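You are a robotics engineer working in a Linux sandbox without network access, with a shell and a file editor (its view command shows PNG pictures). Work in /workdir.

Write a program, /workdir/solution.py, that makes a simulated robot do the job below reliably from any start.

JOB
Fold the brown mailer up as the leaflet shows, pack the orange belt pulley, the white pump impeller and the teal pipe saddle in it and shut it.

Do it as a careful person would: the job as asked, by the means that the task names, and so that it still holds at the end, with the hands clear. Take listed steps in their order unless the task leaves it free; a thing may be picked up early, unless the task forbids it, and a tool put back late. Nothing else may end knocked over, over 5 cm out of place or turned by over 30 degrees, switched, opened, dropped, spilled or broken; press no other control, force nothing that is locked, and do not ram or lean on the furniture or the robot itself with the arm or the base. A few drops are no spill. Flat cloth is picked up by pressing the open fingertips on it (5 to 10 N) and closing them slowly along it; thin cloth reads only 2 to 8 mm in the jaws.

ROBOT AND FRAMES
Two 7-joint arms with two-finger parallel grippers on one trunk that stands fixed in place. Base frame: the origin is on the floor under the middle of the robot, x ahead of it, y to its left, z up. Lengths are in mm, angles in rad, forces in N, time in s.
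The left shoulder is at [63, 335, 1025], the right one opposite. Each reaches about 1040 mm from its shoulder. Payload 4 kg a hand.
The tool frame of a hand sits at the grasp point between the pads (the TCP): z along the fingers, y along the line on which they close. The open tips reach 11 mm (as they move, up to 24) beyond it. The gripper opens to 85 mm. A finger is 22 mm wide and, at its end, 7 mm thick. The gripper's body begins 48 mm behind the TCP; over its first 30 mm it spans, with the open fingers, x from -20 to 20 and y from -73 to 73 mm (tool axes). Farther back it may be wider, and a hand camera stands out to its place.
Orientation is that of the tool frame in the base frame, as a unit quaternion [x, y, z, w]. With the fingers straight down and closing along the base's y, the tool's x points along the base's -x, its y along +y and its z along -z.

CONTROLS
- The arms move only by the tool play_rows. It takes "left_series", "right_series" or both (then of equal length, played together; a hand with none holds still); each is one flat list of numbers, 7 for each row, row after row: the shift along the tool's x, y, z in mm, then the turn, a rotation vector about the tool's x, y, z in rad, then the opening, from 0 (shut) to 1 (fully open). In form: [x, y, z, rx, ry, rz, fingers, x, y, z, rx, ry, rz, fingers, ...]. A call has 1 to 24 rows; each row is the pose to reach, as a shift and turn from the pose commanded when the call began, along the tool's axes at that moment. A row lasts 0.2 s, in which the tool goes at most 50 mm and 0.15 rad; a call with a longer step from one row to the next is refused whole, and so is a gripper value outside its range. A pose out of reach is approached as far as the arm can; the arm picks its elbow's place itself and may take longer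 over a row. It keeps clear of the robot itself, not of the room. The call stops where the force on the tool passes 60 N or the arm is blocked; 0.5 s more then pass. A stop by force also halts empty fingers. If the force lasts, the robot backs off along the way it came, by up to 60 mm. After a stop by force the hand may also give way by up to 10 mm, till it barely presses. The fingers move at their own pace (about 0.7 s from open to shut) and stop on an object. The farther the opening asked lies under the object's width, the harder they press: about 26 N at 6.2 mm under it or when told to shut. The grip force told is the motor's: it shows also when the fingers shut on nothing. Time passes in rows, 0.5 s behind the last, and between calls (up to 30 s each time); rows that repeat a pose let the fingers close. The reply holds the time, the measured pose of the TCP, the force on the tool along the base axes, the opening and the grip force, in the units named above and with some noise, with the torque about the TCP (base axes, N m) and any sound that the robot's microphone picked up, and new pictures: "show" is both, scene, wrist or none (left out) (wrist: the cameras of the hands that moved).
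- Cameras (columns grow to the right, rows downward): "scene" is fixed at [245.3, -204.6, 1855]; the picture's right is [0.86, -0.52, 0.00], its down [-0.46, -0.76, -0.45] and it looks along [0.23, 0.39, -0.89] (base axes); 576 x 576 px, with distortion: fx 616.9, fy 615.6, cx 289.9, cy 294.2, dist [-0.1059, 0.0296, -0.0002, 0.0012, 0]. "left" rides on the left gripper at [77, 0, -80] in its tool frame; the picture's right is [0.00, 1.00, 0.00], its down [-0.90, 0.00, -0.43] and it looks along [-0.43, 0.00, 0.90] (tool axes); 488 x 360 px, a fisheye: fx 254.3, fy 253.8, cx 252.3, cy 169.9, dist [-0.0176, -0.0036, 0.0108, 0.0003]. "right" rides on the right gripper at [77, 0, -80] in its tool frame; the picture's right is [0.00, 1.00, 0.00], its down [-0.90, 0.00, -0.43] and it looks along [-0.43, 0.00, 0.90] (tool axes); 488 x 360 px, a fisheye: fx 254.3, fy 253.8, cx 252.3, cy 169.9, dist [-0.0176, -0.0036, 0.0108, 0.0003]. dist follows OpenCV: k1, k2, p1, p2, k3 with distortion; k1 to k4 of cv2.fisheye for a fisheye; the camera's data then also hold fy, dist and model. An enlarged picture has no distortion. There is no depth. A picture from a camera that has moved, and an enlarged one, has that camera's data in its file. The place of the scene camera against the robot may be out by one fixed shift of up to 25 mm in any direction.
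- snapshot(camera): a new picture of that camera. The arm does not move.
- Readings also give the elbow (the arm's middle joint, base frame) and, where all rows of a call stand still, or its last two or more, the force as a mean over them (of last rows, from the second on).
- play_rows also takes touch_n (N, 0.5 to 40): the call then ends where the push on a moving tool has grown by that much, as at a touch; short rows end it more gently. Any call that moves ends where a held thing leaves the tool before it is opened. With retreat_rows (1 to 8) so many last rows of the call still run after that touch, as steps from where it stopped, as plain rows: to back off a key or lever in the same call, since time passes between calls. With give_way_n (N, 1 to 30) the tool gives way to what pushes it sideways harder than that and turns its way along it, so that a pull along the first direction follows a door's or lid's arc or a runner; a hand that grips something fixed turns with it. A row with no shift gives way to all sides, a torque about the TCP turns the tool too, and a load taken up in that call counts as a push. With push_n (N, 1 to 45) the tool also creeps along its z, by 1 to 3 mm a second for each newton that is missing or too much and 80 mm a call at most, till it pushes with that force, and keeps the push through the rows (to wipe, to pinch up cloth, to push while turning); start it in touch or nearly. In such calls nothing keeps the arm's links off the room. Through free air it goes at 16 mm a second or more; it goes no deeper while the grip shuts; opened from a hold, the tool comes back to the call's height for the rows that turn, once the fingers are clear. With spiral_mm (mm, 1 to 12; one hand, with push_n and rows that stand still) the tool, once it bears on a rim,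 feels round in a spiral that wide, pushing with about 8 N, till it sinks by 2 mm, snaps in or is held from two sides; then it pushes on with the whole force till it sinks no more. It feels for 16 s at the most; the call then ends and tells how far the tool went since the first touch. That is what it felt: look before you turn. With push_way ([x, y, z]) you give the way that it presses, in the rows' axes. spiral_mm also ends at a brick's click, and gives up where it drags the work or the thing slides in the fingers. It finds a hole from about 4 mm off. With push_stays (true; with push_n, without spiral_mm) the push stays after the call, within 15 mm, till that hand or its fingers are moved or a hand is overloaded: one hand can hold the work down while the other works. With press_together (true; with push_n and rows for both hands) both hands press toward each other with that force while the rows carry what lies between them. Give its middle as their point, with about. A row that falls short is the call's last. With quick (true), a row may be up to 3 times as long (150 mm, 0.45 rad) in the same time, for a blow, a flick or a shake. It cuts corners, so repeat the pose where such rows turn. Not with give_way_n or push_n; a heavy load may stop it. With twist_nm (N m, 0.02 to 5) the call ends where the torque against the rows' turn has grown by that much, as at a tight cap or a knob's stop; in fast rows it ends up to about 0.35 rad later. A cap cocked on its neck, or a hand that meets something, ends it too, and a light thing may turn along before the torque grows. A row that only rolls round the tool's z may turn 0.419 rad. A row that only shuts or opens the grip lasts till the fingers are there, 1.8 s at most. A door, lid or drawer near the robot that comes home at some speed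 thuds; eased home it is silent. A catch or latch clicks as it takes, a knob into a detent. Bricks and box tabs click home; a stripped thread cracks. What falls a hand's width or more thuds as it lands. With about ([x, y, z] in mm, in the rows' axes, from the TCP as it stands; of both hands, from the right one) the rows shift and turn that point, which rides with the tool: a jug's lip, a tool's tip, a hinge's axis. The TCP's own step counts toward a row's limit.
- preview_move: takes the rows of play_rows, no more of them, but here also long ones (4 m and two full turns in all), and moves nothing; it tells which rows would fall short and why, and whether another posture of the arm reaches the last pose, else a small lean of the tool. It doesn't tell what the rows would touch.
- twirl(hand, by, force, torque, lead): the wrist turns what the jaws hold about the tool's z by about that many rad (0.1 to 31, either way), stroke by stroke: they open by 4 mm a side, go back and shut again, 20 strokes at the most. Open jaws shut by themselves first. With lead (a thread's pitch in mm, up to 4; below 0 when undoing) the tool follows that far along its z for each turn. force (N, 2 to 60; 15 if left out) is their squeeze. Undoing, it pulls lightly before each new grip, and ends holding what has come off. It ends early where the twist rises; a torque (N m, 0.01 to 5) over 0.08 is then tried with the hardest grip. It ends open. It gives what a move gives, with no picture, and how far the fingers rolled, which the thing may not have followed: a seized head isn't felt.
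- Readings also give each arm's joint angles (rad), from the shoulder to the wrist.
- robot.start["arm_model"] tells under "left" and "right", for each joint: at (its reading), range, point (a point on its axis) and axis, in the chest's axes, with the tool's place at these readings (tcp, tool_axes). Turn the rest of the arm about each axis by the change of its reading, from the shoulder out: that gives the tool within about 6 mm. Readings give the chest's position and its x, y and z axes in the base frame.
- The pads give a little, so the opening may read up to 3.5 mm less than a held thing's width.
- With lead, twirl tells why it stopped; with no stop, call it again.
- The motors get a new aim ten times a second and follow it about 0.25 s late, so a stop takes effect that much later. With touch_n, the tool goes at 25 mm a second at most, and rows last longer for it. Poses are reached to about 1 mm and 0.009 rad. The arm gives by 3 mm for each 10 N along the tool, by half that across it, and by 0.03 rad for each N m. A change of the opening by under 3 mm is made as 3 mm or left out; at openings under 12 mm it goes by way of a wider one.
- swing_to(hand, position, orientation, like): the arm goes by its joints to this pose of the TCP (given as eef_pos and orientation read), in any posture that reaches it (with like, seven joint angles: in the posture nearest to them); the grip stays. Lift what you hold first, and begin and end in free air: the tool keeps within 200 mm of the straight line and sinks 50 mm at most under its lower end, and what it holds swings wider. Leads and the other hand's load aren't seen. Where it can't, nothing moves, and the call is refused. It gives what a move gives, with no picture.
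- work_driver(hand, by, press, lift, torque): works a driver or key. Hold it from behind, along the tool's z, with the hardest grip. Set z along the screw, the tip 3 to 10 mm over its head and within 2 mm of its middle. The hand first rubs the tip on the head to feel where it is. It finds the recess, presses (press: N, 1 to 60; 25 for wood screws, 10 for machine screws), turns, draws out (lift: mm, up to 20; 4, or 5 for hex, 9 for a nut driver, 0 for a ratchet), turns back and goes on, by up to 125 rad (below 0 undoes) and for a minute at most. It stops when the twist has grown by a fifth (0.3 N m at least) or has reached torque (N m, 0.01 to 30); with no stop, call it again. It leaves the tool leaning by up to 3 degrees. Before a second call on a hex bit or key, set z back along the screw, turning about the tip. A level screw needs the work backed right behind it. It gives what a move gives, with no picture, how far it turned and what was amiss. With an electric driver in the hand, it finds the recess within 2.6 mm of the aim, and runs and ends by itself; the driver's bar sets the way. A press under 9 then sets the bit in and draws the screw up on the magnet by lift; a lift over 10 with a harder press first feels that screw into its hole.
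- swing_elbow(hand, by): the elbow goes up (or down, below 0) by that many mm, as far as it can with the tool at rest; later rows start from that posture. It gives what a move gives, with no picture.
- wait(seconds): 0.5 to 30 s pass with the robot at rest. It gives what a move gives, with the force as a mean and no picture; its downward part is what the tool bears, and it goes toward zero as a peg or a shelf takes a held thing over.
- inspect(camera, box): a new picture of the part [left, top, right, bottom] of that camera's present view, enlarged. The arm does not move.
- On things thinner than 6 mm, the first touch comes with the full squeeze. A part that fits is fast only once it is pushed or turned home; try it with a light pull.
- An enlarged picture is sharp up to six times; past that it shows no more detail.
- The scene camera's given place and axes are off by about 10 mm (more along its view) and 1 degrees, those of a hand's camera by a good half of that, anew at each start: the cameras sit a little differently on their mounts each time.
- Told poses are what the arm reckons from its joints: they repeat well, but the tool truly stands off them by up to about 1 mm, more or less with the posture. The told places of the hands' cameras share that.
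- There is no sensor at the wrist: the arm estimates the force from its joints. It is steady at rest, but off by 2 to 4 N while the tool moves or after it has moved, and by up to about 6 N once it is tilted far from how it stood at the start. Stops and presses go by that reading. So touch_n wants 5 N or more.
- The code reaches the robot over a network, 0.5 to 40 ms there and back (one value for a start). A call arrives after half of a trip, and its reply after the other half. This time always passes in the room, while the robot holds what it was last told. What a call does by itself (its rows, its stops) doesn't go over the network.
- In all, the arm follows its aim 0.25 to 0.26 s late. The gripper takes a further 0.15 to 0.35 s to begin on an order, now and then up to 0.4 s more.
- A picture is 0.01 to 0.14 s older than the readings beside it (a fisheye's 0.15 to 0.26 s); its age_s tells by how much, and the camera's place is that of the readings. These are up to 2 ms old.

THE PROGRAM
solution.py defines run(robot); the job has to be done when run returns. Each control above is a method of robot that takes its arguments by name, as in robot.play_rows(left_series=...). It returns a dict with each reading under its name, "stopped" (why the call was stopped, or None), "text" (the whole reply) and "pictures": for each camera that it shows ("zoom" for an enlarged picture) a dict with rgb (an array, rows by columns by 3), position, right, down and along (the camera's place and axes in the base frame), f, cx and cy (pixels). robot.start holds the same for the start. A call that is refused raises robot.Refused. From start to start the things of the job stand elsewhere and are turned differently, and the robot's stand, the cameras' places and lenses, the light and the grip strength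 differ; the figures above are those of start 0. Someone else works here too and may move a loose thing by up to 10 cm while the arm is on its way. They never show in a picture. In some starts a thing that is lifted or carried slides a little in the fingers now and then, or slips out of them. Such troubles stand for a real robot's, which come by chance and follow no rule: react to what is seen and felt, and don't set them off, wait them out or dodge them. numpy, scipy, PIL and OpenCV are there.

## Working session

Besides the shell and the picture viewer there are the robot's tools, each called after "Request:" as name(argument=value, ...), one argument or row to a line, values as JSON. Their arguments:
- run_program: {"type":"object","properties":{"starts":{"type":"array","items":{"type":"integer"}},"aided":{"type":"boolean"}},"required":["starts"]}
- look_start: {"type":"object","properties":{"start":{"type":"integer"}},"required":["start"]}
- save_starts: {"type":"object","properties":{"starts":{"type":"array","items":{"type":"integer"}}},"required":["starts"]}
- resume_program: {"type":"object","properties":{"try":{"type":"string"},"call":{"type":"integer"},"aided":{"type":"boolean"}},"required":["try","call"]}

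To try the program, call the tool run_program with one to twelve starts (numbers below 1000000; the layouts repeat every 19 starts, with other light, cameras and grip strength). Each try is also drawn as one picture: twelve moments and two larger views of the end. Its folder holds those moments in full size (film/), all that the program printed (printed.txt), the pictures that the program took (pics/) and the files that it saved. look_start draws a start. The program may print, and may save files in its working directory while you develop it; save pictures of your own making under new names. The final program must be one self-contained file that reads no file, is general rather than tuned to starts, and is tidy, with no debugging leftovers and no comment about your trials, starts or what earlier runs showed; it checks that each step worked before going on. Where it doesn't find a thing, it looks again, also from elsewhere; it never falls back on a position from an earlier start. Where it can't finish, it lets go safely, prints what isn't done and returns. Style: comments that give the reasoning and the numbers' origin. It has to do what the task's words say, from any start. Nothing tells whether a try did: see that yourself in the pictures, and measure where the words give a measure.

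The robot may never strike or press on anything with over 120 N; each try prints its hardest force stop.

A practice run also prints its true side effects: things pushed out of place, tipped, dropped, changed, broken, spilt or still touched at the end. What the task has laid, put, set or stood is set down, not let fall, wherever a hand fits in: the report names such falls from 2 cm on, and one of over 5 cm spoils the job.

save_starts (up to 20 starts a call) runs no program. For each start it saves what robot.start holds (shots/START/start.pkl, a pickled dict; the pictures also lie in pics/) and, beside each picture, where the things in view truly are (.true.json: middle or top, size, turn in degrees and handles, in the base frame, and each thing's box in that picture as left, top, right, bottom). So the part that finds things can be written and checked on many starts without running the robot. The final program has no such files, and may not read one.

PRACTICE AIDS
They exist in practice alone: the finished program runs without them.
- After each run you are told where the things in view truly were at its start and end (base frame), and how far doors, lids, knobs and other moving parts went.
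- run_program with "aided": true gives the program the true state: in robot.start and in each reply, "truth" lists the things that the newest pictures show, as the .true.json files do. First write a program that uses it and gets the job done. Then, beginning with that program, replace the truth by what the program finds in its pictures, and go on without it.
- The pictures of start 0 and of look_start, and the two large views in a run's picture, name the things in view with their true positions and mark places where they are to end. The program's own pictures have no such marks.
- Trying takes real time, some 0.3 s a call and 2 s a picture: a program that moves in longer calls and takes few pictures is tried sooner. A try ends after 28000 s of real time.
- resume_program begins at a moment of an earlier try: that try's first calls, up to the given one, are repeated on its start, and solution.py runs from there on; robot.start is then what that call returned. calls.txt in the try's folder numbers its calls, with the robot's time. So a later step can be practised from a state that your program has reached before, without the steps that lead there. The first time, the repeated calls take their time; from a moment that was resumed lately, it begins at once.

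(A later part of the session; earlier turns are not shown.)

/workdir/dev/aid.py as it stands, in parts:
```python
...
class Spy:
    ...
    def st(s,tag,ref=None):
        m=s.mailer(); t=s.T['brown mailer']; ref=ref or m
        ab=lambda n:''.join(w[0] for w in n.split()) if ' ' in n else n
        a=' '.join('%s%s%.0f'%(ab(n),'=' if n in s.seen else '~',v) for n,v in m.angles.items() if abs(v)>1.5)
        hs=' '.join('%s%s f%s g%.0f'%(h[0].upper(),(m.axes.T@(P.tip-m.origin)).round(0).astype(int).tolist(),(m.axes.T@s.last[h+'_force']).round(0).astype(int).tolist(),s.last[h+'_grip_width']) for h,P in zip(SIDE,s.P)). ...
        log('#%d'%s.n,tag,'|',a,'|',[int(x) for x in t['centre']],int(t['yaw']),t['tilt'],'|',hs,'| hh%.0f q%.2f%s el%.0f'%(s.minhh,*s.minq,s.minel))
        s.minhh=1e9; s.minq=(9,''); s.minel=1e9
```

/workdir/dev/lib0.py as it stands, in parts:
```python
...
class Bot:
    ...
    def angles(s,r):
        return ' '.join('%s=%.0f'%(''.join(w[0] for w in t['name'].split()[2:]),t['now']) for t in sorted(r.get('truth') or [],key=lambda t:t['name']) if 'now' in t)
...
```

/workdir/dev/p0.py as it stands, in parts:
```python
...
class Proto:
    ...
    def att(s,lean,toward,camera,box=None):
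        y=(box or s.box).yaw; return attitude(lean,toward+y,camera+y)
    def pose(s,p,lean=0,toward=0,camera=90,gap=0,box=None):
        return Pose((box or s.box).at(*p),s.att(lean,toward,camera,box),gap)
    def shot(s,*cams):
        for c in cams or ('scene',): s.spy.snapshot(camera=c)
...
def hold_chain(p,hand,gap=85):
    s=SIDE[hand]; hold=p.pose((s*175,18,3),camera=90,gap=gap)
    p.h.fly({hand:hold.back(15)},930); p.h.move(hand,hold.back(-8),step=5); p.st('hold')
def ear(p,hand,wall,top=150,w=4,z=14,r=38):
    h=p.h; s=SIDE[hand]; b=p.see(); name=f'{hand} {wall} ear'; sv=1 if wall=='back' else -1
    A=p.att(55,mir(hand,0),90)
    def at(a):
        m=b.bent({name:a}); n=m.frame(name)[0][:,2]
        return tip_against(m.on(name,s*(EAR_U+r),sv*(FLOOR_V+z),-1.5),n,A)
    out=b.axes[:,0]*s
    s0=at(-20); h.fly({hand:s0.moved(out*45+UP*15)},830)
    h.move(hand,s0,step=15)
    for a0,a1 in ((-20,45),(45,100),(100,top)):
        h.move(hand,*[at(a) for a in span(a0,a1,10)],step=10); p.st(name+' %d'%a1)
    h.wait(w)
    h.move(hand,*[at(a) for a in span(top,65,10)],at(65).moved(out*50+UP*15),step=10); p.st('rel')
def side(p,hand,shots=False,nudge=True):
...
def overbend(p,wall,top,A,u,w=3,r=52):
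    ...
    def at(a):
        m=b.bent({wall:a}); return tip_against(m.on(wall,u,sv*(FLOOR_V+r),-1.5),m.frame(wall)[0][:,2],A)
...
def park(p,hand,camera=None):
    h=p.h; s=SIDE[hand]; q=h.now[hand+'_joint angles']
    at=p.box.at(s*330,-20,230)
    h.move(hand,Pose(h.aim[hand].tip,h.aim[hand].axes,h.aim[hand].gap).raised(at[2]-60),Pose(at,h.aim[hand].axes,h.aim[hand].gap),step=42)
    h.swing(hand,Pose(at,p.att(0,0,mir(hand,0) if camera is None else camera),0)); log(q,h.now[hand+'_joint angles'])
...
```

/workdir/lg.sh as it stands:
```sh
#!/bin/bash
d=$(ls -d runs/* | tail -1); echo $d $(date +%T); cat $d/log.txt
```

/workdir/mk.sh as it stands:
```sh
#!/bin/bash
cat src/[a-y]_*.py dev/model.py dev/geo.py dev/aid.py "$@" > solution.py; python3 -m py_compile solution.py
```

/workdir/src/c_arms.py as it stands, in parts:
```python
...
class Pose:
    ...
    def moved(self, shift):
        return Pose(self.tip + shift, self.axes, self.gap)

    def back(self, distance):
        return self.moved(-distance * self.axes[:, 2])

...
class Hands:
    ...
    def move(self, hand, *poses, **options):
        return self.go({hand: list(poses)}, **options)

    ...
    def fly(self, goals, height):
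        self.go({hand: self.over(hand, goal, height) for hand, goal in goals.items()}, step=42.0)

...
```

Request:
resume_program(
  try="runs/033_start15",
  call=90,
  aided=true,
)

```text
start 15: the program crashed; ended at 242 s after 6 calls; force stops 1, the hardest at 66 N; side effects: parcel is still touched; parcel left back ear is still touched; parcel left side is still touched; parcel left front ear is still touched; picture: runs/038_start15/film.png
truly, at the start (base frame, mm): brown mailer middle [479.0, 160.0, 741.0], turned -87.0 degrees; orange belt pulley middle [561.0, -141.0, 752.0], turned -89.0 degrees; brown mailer inside top [483.0, 160.0, 743.0], turned -87.0 degrees; white pump impeller middle [631.0, -139.0, 752.0], turned -89.0 degrees; teal pipe saddle middle [701.0, -137.0, 752.0], turned -89.0 degrees; brown mailer left outer wall middle [472.0, 282.0, 741.0], turned to -0.0 degrees (shut 90.0, open 0.0); brown mailer left back ear middle [556.0, 272.0, 741.0], turned to 0.0 degrees (shut 90.0, open 0.0); brown mailer back wall middle [564.0, 165.0, 741.0], turned to -0.0 degrees (shut 90.0, open 0.0); brown mailer left wall top middle [469.0, 320.0, 741.0], turned to -0.0 degrees (shut 90.0, open 0.0); brown mailer left front ear middle [389.0, 262.0, 741.0], turned to -0.0 degrees (shut 90.0, open 0.0); brown mailer front wall middle [394.0, 155.0, 741.0], turned to 0.0 degrees (shut 90.0, open 0.0); grey order tray middle [631.0, -139.0, 744.0], turned -89.0 degrees; brown mailer left inner wall middle [467.0, 356.0, 741.0], turned to -0.0 degrees (shut 90.0, open 0.0); brown mailer right inner wall middle [491.0, -36.0, 741.0], turned to -0.0 degrees (shut 90.0, open 0.0); brown mailer left lid wing middle [642.0,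 272.0, 741.0], turned to 0.0 degrees (shut 90.0, open 0.0); brown mailer lid middle [648.0, 170.0, 741.0], turned to -0.0 degrees (shut 90.0, open 0.0)
truly, at the end (base frame, mm): brown mailer middle [445.0, 155.0, 753.0], turned -91.0 degrees; orange belt pulley middle [561.0, -141.0, 752.0], turned -89.0 degrees; brown mailer inside top [449.0, 155.0, 755.0], turned -91.0 degrees; white pump impeller middle [631.0, -139.0, 752.0], turned -89.0 degrees; teal pipe saddle middle [701.0, -137.0, 752.0], turned -89.0 degrees; brown mailer left back ear middle [475.0, 243.0, 774.0], turned to 89.4 degrees (shut 90.0, open 0.0); brown mailer left front ear middle [411.0, 246.0, 778.0], turned to 87.0 degrees (shut 90.0, open 0.0); brown mailer left outer wall middle [447.0, 277.0, 741.0], turned to 7.8 degrees (shut 90.0, open 0.0); brown mailer left wall top middle [448.0, 314.0, 742.0], turned to 0.2 degrees (shut 90.0, open 0.0); brown mailer back wall middle [496.0, 159.0, 787.0], turned to 90.9 degrees (shut 90.0, open 0.0); brown mailer left lid wing middle [497.0, 271.0, 856.0], turned to 0.1 degrees (shut 90.0, open 0.0); brown mailer front wall middle [387.0, 161.0, 786.0], turned to 78.5 degrees (shut 90.0, open 0.0); brown mailer left inner wall middle [449.0, 351.0, 742.0], turned to -0.1 degrees (shut 90.0, open 0.0); brown mailer lid middle [495.0, 170.0, 870.0], turned to -0.1 degrees (shut 90.0, open 0.0); brown mailer right back ear middle [472.0, 74.0, 797.0], turned to 87.1 degrees (shut 90.0, open 0.0); brown mailer right front ear middle [408.0, 75.0, 801.0], turned to 85.0 degrees (shut 90.0, open 0.0)
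truly, parts that move: brown mailer left outer wall turns from 90 (shut) to 0 (open) degrees: -0 at the start, -0 to 7.8 on the way, 7.8 at the end; brown mailer left back ear turns from 90 (shut) to 0 (open) degrees: 0 at the start, 0 to 89.6 on the way, 89.4 at the end; brown mailer back wall turns from 90 (shut) to 0 (open) degrees: -0 at the start, -0 to 91.3 on the way, 90.9 at the end; brown mailer left wall top turns from 90 (shut) to 0 (open) degrees: -0 at the start, -0 to 0.2 on the way, 0.2 at the end; brown mailer left front ear turns from 90 (shut) to 0 (open) degrees: -0 at the start, -0 to 87.4 on the way, 87 at the end; brown mailer front wall turns from 90 (shut) to 0 (open) degrees: 0 at the start, 0 to 79.4 on the way, 78.5 at the end; brown mailer left inner wall turns from 90 (shut) to 0 (open) degrees: -0 at the start, -0.2 to -0 on the way, -0.1 at the end; brown mailer right inner wall turns from 90 (shut) to 0 (open) degrees: -0 at the start, -0.1 to -0 on the way, -0.1 at the end
Traceback (most recent call last):
  File "solution.py", line 554, in run
    side2(p,'right',h.aim['left'])
    ~~~~~^^^^^^^^^^^^^^^^^^^^^^^^^
  File "solution.py", line 516, in side2
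    h.go({o:[roll(12)],hand:h.over(hand,P(262,12,55,0),850)},step=40); p.st('lifted')
    ~~~~^^^^^^^^^^^^^^^^^^^^^^^^^^^^^^^^^^^^^^^^^^^^^^^^^^^^^^^^^^^^^
  File "solution.py", line 269, in go
    raise Trouble(stopped)
<run_path>.Trouble: stopped in row 3 (left hand): the force on the tool passed its limit at 66 N (the readings are from after the stop); the commanded pose is now the measured one
```

```bash
cd /workdir; ./lg.sh
```

```text
runs/038_start15 03:16:08
#91 push30 | front=78 back=75 rfe=85 rbe=87 lfe=87 lbe=90 | [447, 156, 741] -91 0 | R[299,-1,200] f[-3,0,1] g0 L[-85,4,19] f[-2,1,29] g3 | hh281 q0.32l4 el1317
#92 push38 | front=79 back=91 rfe=85 rbe=87 lfe=87 lbe=89 | [447, 156, 742] -91 0 | R[299,-1,200] f[-3,0,1] g0 L[-85,7,4] f[-5,7,38] g3 | hh280 q0.34l4 el1307
#93 push44 | front=79 back=91 rfe=85 rbe=87 lfe=87 lbe=89 | [447, 156, 742] -91 0 | R[299,-1,200] f[-3,0,1] g0 L[-85,7,4] f[-6,6,46] g3 | hh280 q0.34l4 el1307
#95 relaxed | front=79 back=91 rfe=85 rbe=87 lfe=87 lbe=89 | [447, 156, 742] -91 0 | R[299,-2,200] f[-3,0,1] g0 L[-85,7,4] f[-6,5,51] g3 | hh279 q0.34l4 el1307
   #96 stops so far: 1, the hardest at 66 N stopped in row 3 (left hand): the force on the tool passed its limit at 66 N (the readings are from after the stop); the commanded pose is now the measured one
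```

```bash
cd /workdir
python3 - <<'E'
s=open('/workdir/dev/p0.py').read()
s=s.replace("s0=at(-20);","a00=b.angles[name]-20; s0=at(a00);").replace("((-20,45),(45,100),(100,top))","((a00,100),(100,top))")
open('/workdir/dev/p0.py','w').write(s)
E
cat > dev/e16.py <<'E'
def run(robot):
    p=Proto(robot,56,{'right':0,'left':76}); h=p.h
    h.aim['left']=h.aim['left'].back(-11)
    h.move('right',h.aim['right'].moved([0,-60,100]))
    overbend(p,'front',142,p.att(42,-65,180),-30,r=60,w=15)
    for wall in ('front','back'): ear(p,'right',wall,160)
    h.move('left',h.aim['left'].back(60))
    park(p,'right',90)
    hold_chain(p,'right')
    for wall in ('front','back'): ear(p,'left',wall,160)
    h.move('right',h.aim['right'].back(60)); p.shot(); p.st('end')
    park(p,'right',90)
    h.fly({'right':p.pose((300,0,200),0,0,-90)},900)
    side(p,'right',nudge=False)
E
./mk.sh dev/p0.py dev/e16.py
```

```text
(no output)
```

Request:
resume_program(
  try="runs/036_start15",
  call=56,
  aided=true,
)

```text
start 15: the program crashed; ended at 231 s after 24 calls; force stops 0; side effects: none; picture: runs/039_start15/film.png
truly, at the start (base frame, mm): brown mailer middle [479.0, 160.0, 741.0], turned -87.0 degrees; orange belt pulley middle [561.0, -141.0, 752.0], turned -89.0 degrees; brown mailer inside top [483.0, 160.0, 743.0], turned -87.0 degrees; white pump impeller middle [631.0, -139.0, 752.0], turned -89.0 degrees; teal pipe saddle middle [701.0, -137.0, 752.0], turned -89.0 degrees; brown mailer left outer wall middle [472.0, 282.0, 741.0], turned to -0.0 degrees (shut 90.0, open 0.0); brown mailer left back ear middle [556.0, 272.0, 741.0], turned to 0.0 degrees (shut 90.0, open 0.0); brown mailer back wall middle [564.0, 165.0, 741.0],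 turned to -0.0 degrees (shut 90.0, open 0.0); brown mailer left wall top middle [469.0, 320.0, 741.0], turned to -0.0 degrees (shut 90.0, open 0.0); brown mailer left front ear middle [389.0, 262.0, 741.0], turned to -0.0 degrees (shut 90.0, open 0.0); brown mailer front wall middle [394.0, 155.0, 741.0], turned to 0.0 degrees (shut 90.0, open 0.0); grey order tray middle [631.0, -139.0, 744.0], turned -89.0 degrees; brown mailer left inner wall middle [467.0, 356.0, 741.0], turned to -0.0 degrees (shut 90.0, open 0.0); brown mailer right inner wall middle [491.0, -36.0, 741.0], turned to -0.0 degrees (shut 90.0, open 0.0); brown mailer left lid wing middle [642.0, 272.0, 741.0], turned to 0.0 degrees (shut 90.0, open 0.0); brown mailer lid middle [648.0, 170.0, 741.0], turned to -0.0 degrees (shut 90.0, open 0.0)
truly, at the end (base frame, mm): brown mailer middle [443.0, 157.0, 742.0], turned -91.0 degrees; orange belt pulley middle [561.0, -141.0, 752.0], turned -89.0 degrees; brown mailer inside top [447.0, 157.0, 743.0], turned -91.0 degrees; white pump impeller middle [631.0, -139.0, 752.0], turned -89.0 degrees; teal pipe saddle middle [701.0, -137.0, 752.0], turned -89.0 degrees; brown mailer left inner wall middle [446.0, 353.0, 742.0], turned to 0.6 degrees (shut 90.0, open 0.0); brown mailer right wall top middle [441.0, -3.0, 742.0], turned to 0.1 degrees (shut 90.0, open 0.0); brown mailer right inner wall middle [441.0, -39.0, 742.0], turned to 0.0 degrees (shut 90.0, open 0.0); brown mailer left wall top middle [446.0, 317.0, 742.0], turned to -0.6 degrees (shut 90.0, open 0.0); brown mailer right outer wall middle [442.0, 34.0, 742.0], turned to 0.0 degrees (shut 90.0, open 0.0); brown mailer left outer wall middle [445.0, 279.0, 742.0], turned to 0.1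 degrees (shut 90.0, open 0.0); brown mailer right back ear middle [473.0, 72.0, 776.0], turned to 90.3 degrees (shut 90.0, open 0.0); brown mailer left front ear middle [383.0, 265.0, 772.0], turned to -1.2 degrees (shut 90.0, open 0.0); brown mailer left back ear middle [512.0, 259.0, 773.0], turned to -35.8 degrees (shut 90.0, open 0.0); brown mailer right lid wing middle [495.0, 54.0, 859.0], turned to 1.0 degrees (shut 90.0, open 0.0); brown mailer right front ear middle [403.0, 73.0, 779.0], turned to 91.5 degrees (shut 90.0, open 0.0)
truly, parts that move: brown mailer left outer wall turns from 90 (shut) to 0 (open) degrees: -0 at the start, -0 to 3 on the way, 0.1 at the end; brown mailer left back ear turns from 90 (shut) to 0 (open) degrees: 0 at the start, -73.4 to 0.1 on the way, -35.8 at the end; brown mailer back wall turns from 90 (shut) to 0 (open) degrees: -0 at the start, -0 to 161.6 on the way, 86 at the end; brown mailer left wall top turns from 90 (shut) to 0 (open) degrees: -0 at the start, -0.7 to 2 on the way, -0.6 at the end; brown mailer left front ear turns from 90 (shut) to 0 (open) degrees: -0 at the start, -3.3 to -0 on the way, -1.2 at the end; brown mailer front wall turns from 90 (shut) to 0 (open) degrees: 0 at the start, 0 to 137.3 on the way, 72.6 at the end; brown mailer left inner wall turns from 90 (shut) to 0 (open) degrees: -0 at the start, -0 to 0.8 on the way, 0.6 at the end; brown mailer right inner wall turns from 90 (shut) to 0 (open) degrees: -0 at the start, -0 to -0 on the way, 0 at the end
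Traceback (most recent call last):
  File "solution.py", line 552, in run
    h.move('left',h.aim['left'].back(60))
    ~~~~~~^^^^^^^^^^^^^^^^^^^^^^^^^^^^^^^
  File "solution.py", line 274, in move
    return self.go({hand: list(poses)}, **options)
           ~~~~~~~^^^^^^^^^^^^^^^^^^^^^^^^^^^^^^^^
  File "solution.py", line 269, in go
    raise Trouble(stopped)
<run_path>.Trouble: stopped in row 3 (left hand): the held thing left the tool; the commanded pose is now the measured one
```

```bash
cd /workdir; ./lg.sh | cut -c1-175
```

```text
runs/039_start15 03:19:12
   #56 taken
#60 pre | front=36 back=96 lid=8 rbe~-36 lbe=-36 | [439, 157, 742] -92 0 | R[-22,-112,17] f[-1,2,-3] g0 L[-190,3,2] f[1,-3,21] g80 | hh148 q0.48l4 el1159
#61 front90 | front=88 back=96 lid=8 rbe~-36 lbe=-36 lo=3 | [439, 157, 748] -92 4 | R[-35,-60,60] f[0,-4,-2] g0 L[-190,3,2] f[1,-3,21] g80 | hh114 q0.48l4 el1321
#62 front130 | front=126 back=95 lid=8 rbe~-36 lbe=-36 | [441, 157, 742] -91 0 | R[-42,-22,51] f[-1,-3,-2] g0 L[-190,4,2] f[1,-3,21] g80 | hh78 q0.48l4 el1309
#63 front145 | front=137 back=95 lid=8 rfe=-2 rbe~-36 lfe=-3 lbe=-36 | [444, 157, 741] -91 0 | R[-42,-11,45] f[-1,-5,1] g0 L[-189,2,2] f[3,-2,21] g80 | hh66 q0.47l4 el1304
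#64 front142 | front=136 back=95 lid=8 rfe=-3 rbe~-36 lfe=-3 lbe=-36 | [444, 157, 741] -91 0 | R[-41,-11,46] f[-4,-2,1] g0 L[-189,1,2] f[3,-3,21] g80 | hh66 q0.47l4 el1304
#67 rel | front=81 back=95 lid=8 rbe~-36 lbe=-36 | [444, 157, 742] -91 0 | R[-13,-127,106] f[-2,0,-2] g0 L[-189,1,2] f[2,-3,21] g80 | hh66 q0.47l4 el1304
#70 right front ear 100 | front~81 back~95 lid~8 rfe=99 rbe=-36 lbe=-36 | [444, 157, 742] -91 0 | R[85,-10,16] f[1,-2,-2] g0 L[-189,1,2] f[2,-3,21] g80 | hh235 q0.23r4 el1053
#71 right front ear 160 | front=73 back=95 lid~8 rfe=159 rbe=-36 lbe=-36 | [444, 157, 742] -91 0 | R[51,-29,16] f[-1,1,-2] g0 L[-189,1,2] f[2,-3,21] g80 | hh207 q0.47l4 el1081
#73 rel | front~73 back~95 lid~8 rfe=92 rbe=-36 lbe=-36 | [444, 157, 742] -91 0 | R[156,-31,31] f[-2,1,-2] g0 L[-189,1,2] f[2,-3,21] g80 | hh207 q0.38r4 el1081
#76 right back ear 100 | front~73 back~95 lid~8 rfe=92 rbe=97 lbe=-36 | [443, 157, 741] -91 0 | R[85,6,8] f[1,1,0] g0 L[-189,2,2] f[2,-2,21] g80 | hh239 q0.47l4 el1104
#77 right back ear 160 | front~73 back=86 lid~8 rfe=92 rbe=156 lbe=-36 | [444, 157, 742] -91 0 | R[53,25,10] f[0,-3,-3] g0 L[-190,1,2] f[2,-2,21] g80 | hh212 q0.47l4 el1117
#79 rel | front~73 back~86 lid~8 rfe=92 rbe=90 lbe=-36 | [444, 157, 742] -91 0 | R[156,28,23] f[0,-1,-3] g0 L[-190,1,2] f[2,-2,21] g80 | hh212 q0.47l4 el1116
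   #80 stopped in row 3 (left hand): the held thing left the tool; the commanded pose is now the measured one
```

```bash
cd /workdir && ls -la . src dev && ls runs | tail -5
```

```text
.:
total 92
drwxr-xr-x  9 agent agent  4096 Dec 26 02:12 .
drwxr-xr-x 22 root  root   4096 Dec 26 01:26 ..
drwxr-xr-x  2 agent agent  4096 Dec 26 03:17 __pycache__
-rw-r--r--  1 agent agent   872 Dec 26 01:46 cat.py
drwxr-xr-x  2 agent agent  4096 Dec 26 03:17 dev
-rwxr-xr-x  1 agent agent    77 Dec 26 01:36 lg.sh
-rwxr-xr-x  1 agent agent   120 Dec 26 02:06 mk.sh
drwxr-xr-x  2 agent agent  4096 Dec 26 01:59 pics
drwxr-xr-x 40 agent agent  4096 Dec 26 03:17 runs
drwxr-xr-x 21 agent agent  4096 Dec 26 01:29 shots
-rw-r--r--  1 agent agent 29786 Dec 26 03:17 solution.py
drwxr-xr-x  2 agent agent  4096 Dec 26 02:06 src
drwxr-xr-x  3 agent agent  4096 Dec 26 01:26 start0
-rw-r--r--  1 agent agent  1152 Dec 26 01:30 truth_tab.py

dev:
total 140
drwxr-xr-x 2 agent agent 4096 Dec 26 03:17 .
drwxr-xr-x 9 agent agent 4096 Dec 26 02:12 ..
-rw-r--r-- 1 agent agent 2688 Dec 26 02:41 aid.py
-rw-r--r-- 1 agent agent 1560 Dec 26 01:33 cam.py
-rw-r--r-- 1 agent agent 1317 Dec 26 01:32 e1.py
-rw-r--r-- 1 agent agent  852 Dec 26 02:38 e10.py
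-rw-r--r-- 1 agent agent  276 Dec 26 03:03 e11.py
-rw-r--r-- 1 agent agent  277 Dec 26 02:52 e12.py
-rw-r--r-- 1 agent agent  159 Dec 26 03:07 e13.py
-rw-r--r-- 1 agent agent  863 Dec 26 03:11 e14.py
-rw-r--r-- 1 agent agent  442 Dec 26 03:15 e15.py
-rw-r--r-- 1 agent agent  604 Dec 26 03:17 e16.py
-rw-r--r-- 1 agent agent 1060 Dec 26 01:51 e2.py
-rw-r--r-- 1 agent agent 1375 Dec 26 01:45 e3.py
-rw-r--r-- 1 agent agent 1031 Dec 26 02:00 e4.py
-rw-r--r-- 1 agent agent 1608 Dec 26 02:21 e5.py
-rw-r--r-- 1 agent agent 1253 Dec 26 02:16 e6.py
-rw-r--r-- 1 agent agent 1419 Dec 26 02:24 e7.py
-rw-r--r-- 1 agent agent  714 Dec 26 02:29 e8.py
-rw-r--r-- 1 agent agent  714 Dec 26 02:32 e9.py
-rw-r--r-- 1 agent agent 3110 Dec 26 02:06 geo.py
-rw-r--r-- 1 agent agent 2565 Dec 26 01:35 kin.py
-rw-r--r-- 1 agent agent 3758 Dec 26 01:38 lib0.py
-rw-r--r-- 1 agent agent  218 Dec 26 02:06 load.py
-rw-r--r-- 1 agent agent 1668 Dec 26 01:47 model.py
-rw-r--r-- 1 agent agent 8315 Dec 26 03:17 p0.py
-rw-r--r-- 1 agent agent  805 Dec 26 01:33 t1.py
-rw-r--r-- 1 agent agent  925 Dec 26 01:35 t2.py
-rw-r--r-- 1 agent agent  489 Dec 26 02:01 t3.py
-rw-r--r-- 1 agent agent  632 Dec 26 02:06 t4.py
-rw-r--r-- 1 agent agent  972 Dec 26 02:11 t5.py
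-rw-r--r-- 1 agent agent  440 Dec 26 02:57 t6.py
-rw-r--r-- 1 agent agent 1859 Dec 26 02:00 x0.py

src:
total 28
drwxr-xr-x 2 agent agent 4096 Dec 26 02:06 .
drwxr-xr-x 9 agent agent 4096 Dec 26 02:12 ..
-rw-r--r-- 1 agent agent  838 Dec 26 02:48 a_base.py
-rw-r--r-- 1 agent agent 3754 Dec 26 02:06 b_mailer.py
-rw-r--r-- 1 agent agent 8809 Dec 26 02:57 c_arms.py
035_start15
036_start15
037_start15
038_start15
039_start15
```

```bash
cd /workdir && cat src/a_base.py src/b_mailer.py src/c_arms.py
```

```text
import re

import cv2
import numpy as np
from scipy.spatial.transform import Rotation

DEG = np.pi / 180
SIDE = {"right": 1, "left": -1}          # sign of u (below) on each hand's side
OTHER = {"right": "left", "left": "right"}
UP = np.array([0.0, 0.0, 1.0])


class Trouble(Exception):
    """A step has not worked."""


def unit(v):
    v = np.asarray(v, float)
    return v / np.linalg.norm(v)


def turn(v):
    """Rotation matrix of a rotation vector."""
    return cv2.Rodrigues(np.asarray(v, float))[0]


def turn_of(R):
    return Rotation.from_matrix(R).as_rotvec()


def heading(deg):
    return np.array([np.cos(deg * DEG), np.sin(deg * DEG), 0.0])


def span(a, b, step):
    """Evenly spaced values from a to b, both included, at most step apart."""
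    return np.linspace(a, b, max(2, int(np.ceil(abs(b - a) / step)) + 1))


# ---------------------------------------------------------------- the mailer
# Its own axes: u along the long side, v toward the lid, z up from the table,
# with the origin under the middle of the floor panel. All sizes were measured
# on the flat blank.

CARD = 3.0
FLOOR_U, FLOOR_V = 88.3, 51.5            # creases round the floor
WALL = 68.0                              # crease to crease, all four walls
EAR_U, WING_U = 85.0, 77.0               # creases of the ears and the lid's wings
TOP_U, INNER_U = FLOOR_U + WALL, FLOOR_U + WALL + 7.0
LID_V, TUCK_V = FLOOR_V + WALL, 219.0


def both_sides(half):
    return half + [(-u, v) for u, v in half[::-1]]


def cut_panels():
    """name: (parent, point on the crease, its axis, outline on the flat blank)."""
    panels = {
        "floor": (None, None, None, both_sides([(FLOOR_U, -FLOOR_V), (FLOOR_U, FLOOR_V)])),
        "front": ("floor", (0, -FLOOR_V), (-1, 0), both_sides(
            [(4, -110), (9, -114), (11, -120), (86.5, -120), (86.5, -FLOOR_V)])),
        "back": ("floor", (0, FLOOR_V), (1, 0), both_sides([(86.5, FLOOR_V), (86.5, LID_V)])),
        "lid": ("back", (0, LID_V), (1, 0), both_sides([(78.5, LID_V), (78.5, TUCK_V)])),
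        "tuck": ("lid", (0, TUCK_V), (1, 0), both_sides(
            [(73.5, TUCK_V), (73.5, 259), (70.5, 270), (62.5, 278), (51.5, 281)])),
    }
    ear = [(EAR_U, 53.5), (131, 53.5), (135, 57), (135, 100), (110, 115.5), (EAR_U, 116.5)]
    flaps = [
        ("front ear", "front", EAR_U, [(u, -v) for u, v in ear[::-1]]),
        ("back ear", "back", EAR_U, ear),
        ("wing", "lid", WING_U, [(WING_U, 121), (86, 121.5), (100, 125.5), (113, 134),
                                 (126, 147), (138.5, 163.5), (138.5, 191), (WING_U, 213)]),
        ("outer", "floor", FLOOR_U, [(FLOOR_U, -52.5), (TOP_U, -52.5), (TOP_U, 52.5), (FLOOR_U, 52.5)]),
        ("top", "outer", TOP_U, [(TOP_U, -48), (INNER_U, -48), (INNER_U, 48), (TOP_U, 48)]),
        ("inner", "top", INNER_U, [(INNER_U, -48), (231, -45), (231, 45), (INNER_U, 48)]),
    ]
    for hand, s in SIDE.items():
        for name, parent, at, outline in flaps:
            if parent in ("outer", "top"):
                parent = f"{hand} {parent}"
            panels[f"{hand} {name}"] = (parent, (s * at, 0), (0, -s),
                                        [(s * u, v) for u, v in outline[::s]])
    return panels


PANELS = cut_panels()
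CREASES = [name for name in PANELS if name != "floor"]


class Mailer:
    """Where the mailer lies, and the angle of each crease (degrees from flat)."""

    def __init__(self, origin, yaw, angles=None):
        self.origin = np.array(origin, float)
        self.yaw = float(yaw)
        self.angles = dict.fromkeys(CREASES, 0.0)
        self.angles.update(angles or {})
        self.axes = turn(UP * yaw * DEG)

    def bent(self, angles):
        return Mailer(self.origin, self.yaw, {**self.angles, **angles})

    def at(self, u, v, z):
        return self.origin + self.axes @ np.array([u, v, z], float)

    def frame(self, name):
        """Turn and shift that take flat (u, v, height over the card's middle) to the base frame."""
        parent, point, axis, _ = PANELS[name]
        if parent is None:
            return self.axes, self.at(0, 0, CARD / 2)
        R, t = self.frame(parent)
        fold = turn(np.array([*axis, 0.0]) * self.angles[name] * DEG)
        point = np.array([*point, 0.0])
        return R @ fold, t + R @ (point - fold @ point)

    def on(self, name, u, v, height=0.0):
        R, t = self.frame(name)
        return t + R @ np.array([u, v, height], float)

    def outline(self, name, height=0.0):
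        R, t = self.frame(name)
        return np.array([(u, v, height) for u, v in PANELS[name][3]]) @ R.T + t


# ------------------------------------------------------------------ the arms

FINGER_X, FINGER_Y = 11.0, 6.6           # half width and thickness of a fingertip
OPEN = 85.0
FINGERS_DOWN = np.diag([1.0, -1.0, -1.0])


def finger_reach(gap):
    """How far the tips stand beyond the TCP: they swing on 57.5 mm links, from 11 (open) to 24."""
    return np.sqrt(57.5 ** 2 - (gap / 2 - 5.5) ** 2) - 33.2


def attitude(lean, toward, camera):
    """Tool axes of a hand that leans from upright by lean toward a heading; camera is the
    heading of its camera before it leans (degrees)."""
    return turn(heading(toward + 90) * lean * DEG) @ turn(UP * camera * DEG) @ FINGERS_DOWN


class Pose:
    """A hand's pose: the point between its fingertips' ends, its axes and the jaws' gap."""

    def __init__(self, tip, axes, gap=0.0):
        self.tip, self.axes, self.gap = np.array(tip, float), axes, float(gap)

    @property
    def tcp(self):
        return self.tip - self.axes[:, 2] * finger_reach(self.gap)

    def moved(self, shift):
        return Pose(self.tip + shift, self.axes, self.gap)

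    def back(self, distance):
        return self.moved(-distance * self.axes[:, 2])

    def jaws(self, gap):
        return Pose(self.tip, self.axes, gap)

    def raised(self, z):
        return self.moved(UP * max(0.0, z - self.tip[2]))


class Chain:
    """Kinematics of one arm, from the model that the robot gives."""

    def __init__(self, start, hand):
        model = start["arm_model"][hand]
        chest, at = np.array(start["chest axes"]).T, np.array(start["chest position"])
        self.zero, self.limits = np.array(model["at"]), np.array(model["range"])
        self.points = np.array(model["point"]) @ chest.T + at
        self.axes = np.array([unit(chest @ a) for a in model["axis"]])
        self.tcp = chest @ model["tcp"] + at
        self.tool = Rotation.from_matrix(chest @ np.array(model["tool_axes"]).T).as_matrix()

    def forward(self, q):
        R, t, points, axes = np.eye(3), np.zeros(3), [], []
        for point, axis, angle in zip(self.points, self.axes, q - self.zero):
            points.append(R @ point + t)
            axes.append(R @ axis)
            R = R @ turn(axis * angle)
            t = points[-1] - R @ point
        return R @ self.tcp + t, R @ self.tool, np.array(points), np.array(axes)

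    def posture(self, pose):
        """Joint angles for a pose with the elbow up, by damped Newton steps from such a posture.
        The last joint is made cheap, so that it alone takes up the roll about the tool."""
        q = np.array([-0.2, 0.5, -0.5, 1.5, 0.3, 1.3, 0.0])
        ease = np.array([1, 1, 0.5, 1, 1, 1, 10.0])
        for _ in range(80):
            tcp, R, points, axes = self.forward(q)
            error = np.r_[(pose.tcp - tcp) / 300, turn_of(pose.axes @ R.T)]
            J = np.vstack([np.cross(axes, tcp - points).T / 300, axes.T]) * ease
            step = ease * (J.T @ np.linalg.solve(J @ J.T + 1e-3 * np.eye(6), error))
            q = q + step * min(1.0, 0.3 / max(np.abs(step).max(), 1e-9))
        return (q + np.pi) % (2 * np.pi) - np.pi


class Hands:
    """Moves both hands through poses given in the base frame."""

    def __init__(self, robot):
        self.robot = robot
        self.now = robot.start
        self.aim = {}
        for hand in SIDE:
            self.take_reading(hand, self.now[f"{hand}_grip_width"])

    def call(self, control, **arguments):
        reply = getattr(self.robot, control)(**arguments)
        if "left_eef_pos" in reply:
            self.now = reply
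        return reply

    def measured(self, hand, gap=None):
        axes = Rotation.from_quat(self.now[f"{hand}_orientation"]).as_matrix()
        gap = min(OPEN, self.now[f"{hand}_grip_width"]) if gap is None else gap
        return Pose(self.now[f"{hand}_eef_pos"] + axes[:, 2] * finger_reach(gap), axes, gap)

    def take_reading(self, hand, gap):
        self.aim[hand] = self.measured(hand, min(gap, OPEN))

    def rows_through(self, ways, step):
        """Poses 0.2 s apart along the ways, which the hands follow in step with each other."""
        rows = {hand: [] for hand in ways}
        last = {hand: self.aim[hand] for hand in ways}
        for i in range(max(map(len, ways.values()))):
            goal = {hand: way[min(i, len(way) - 1)] for hand, way in ways.items()}
            twist = {hand: turn_of(last[hand].axes.T @ goal[hand].axes) for hand in ways}
            n = int(np.ceil(max(max(np.linalg.norm(goal[h].tip - last[h].tip) / step,
                                    np.linalg.norm(twist[h]) / 0.13,
                                    abs(goal[h].gap - last[h].gap) / 20, 0.5) for h in ways)))
            for hand in ways:
                a, b = last[hand], goal[hand]
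                rows[hand] += [Pose(a.tip + (b.tip - a.tip) * k, a.axes @ turn(twist[hand] * k),
                                    a.gap + (b.gap - a.gap) * k) for k in np.arange(1, n + 1) / n]
            last = goal
        return rows

    def go(self, ways, step=30.0, loose=False, **options):
        """Follow ways ({hand: [poses]}) at step mm a row. True if a touch ended the move.
        Loose moves fold card between open jaws, where it may come and go as it likes."""
        rows = self.rows_through(ways, step)
        while any(rows.values()):
            series = {}
            for hand, poses in rows.items():
                base = self.aim[hand]
                series[f"{hand}_series"] = [
                    float(x) for p in poses[:24]
                    for x in (*base.axes.T @ (p.tcp - base.tcp), *turn_of(base.axes.T @ p.axes),
                              p.gap / OPEN)]
            reply = self.call("play_rows", **series, **options)
            stopped = reply["stopped"] or "".join(
                line for line in reply["text"].split("\n") if "out of reach" in line)
            if not stopped:
                self.aim.update({hand: poses[:24][-1] for hand, poses in rows.items()})
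                rows = {hand: poses[24:] for hand, poses in rows.items()}
                continue
            row = re.search(r"row (\d+)", stopped)
            done = int(row.group(1)) if row else 1
            for hand, poses in rows.items():
                self.take_reading(hand, poses[:done][-1].gap)
            if "touch_n" in options and "as much as was asked" in stopped:
                return True
            if not (loose and "left the tool" in stopped):
                raise Trouble(stopped)
            rows = self.rows_through({hand: poses[done - 1:] for hand, poses in rows.items()}, step)
        return False

    def move(self, hand, *poses, **options):
        return self.go({hand: list(poses)}, **options)

    def wait(self, seconds):
        self.call("wait", seconds=seconds)

    @staticmethod
    def lean_and_camera(hand, axes):
        """Undo attitude(). The last joint's stop lies where the camera faces the arm's own
        outer side and the robot, so the camera's heading is counted from there."""
        tilt = np.cross(UP, -axes[:, 2])
        lean = tilt * np.arctan2(np.linalg.norm(tilt), -axes[2, 2]) / max(np.linalg.norm(tilt), 1e-9)
        x = turn(-lean) @ axes[:, 0]
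        camera = np.arctan2(x[1], x[0]) / DEG
        return lean, SIDE[hand] * ((SIDE[hand] * camera + 135) % 360 - 135)

    def flight(self, hand, start, goal):
        """Poses on the straight line from start to goal that turn the wrist the way round it can."""
        (lean0, camera0), (lean1, camera1) = (self.lean_and_camera(hand, p.axes) for p in (start, goal))
        rows = max(np.linalg.norm(goal.tip - start.tip) / 40,
                   (np.linalg.norm(lean1 - lean0) + abs(camera1 - camera0) * DEG) / 0.13, 1)
        return [Pose(start.tip + (goal.tip - start.tip) * k,
                     turn(lean0 + (lean1 - lean0) * k) @ attitude(0, 0, camera0 + (camera1 - camera0) * k),
                     start.gap + (goal.gap - start.gap) * k)
                for k in np.linspace(0, 1, int(np.ceil(rows)) + 1)]

    def over(self, hand, goal, height):
        """Up to a height, across, and down to the goal."""
        return self.flight(hand, self.aim[hand].raised(height), goal.raised(height)) + [goal]

    def fly(self, goals, height):
        self.go({hand: self.over(hand, goal, height) for hand, goal in goals.items()}, step=42.0)

    def swing(self, hand, pose):
        """Go to a pose by the joints, into the posture with the elbow up and a little outward."""
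        like = Chain(self.robot.start, hand).posture(pose)
        self.call("swing_to", hand=hand, position=pose.tcp.tolist(),
                  orientation=Rotation.from_matrix(pose.axes).as_quat().tolist(), like=like.tolist())
        self.take_reading(hand, self.aim[hand].gap)
        self.move(hand, pose)
```

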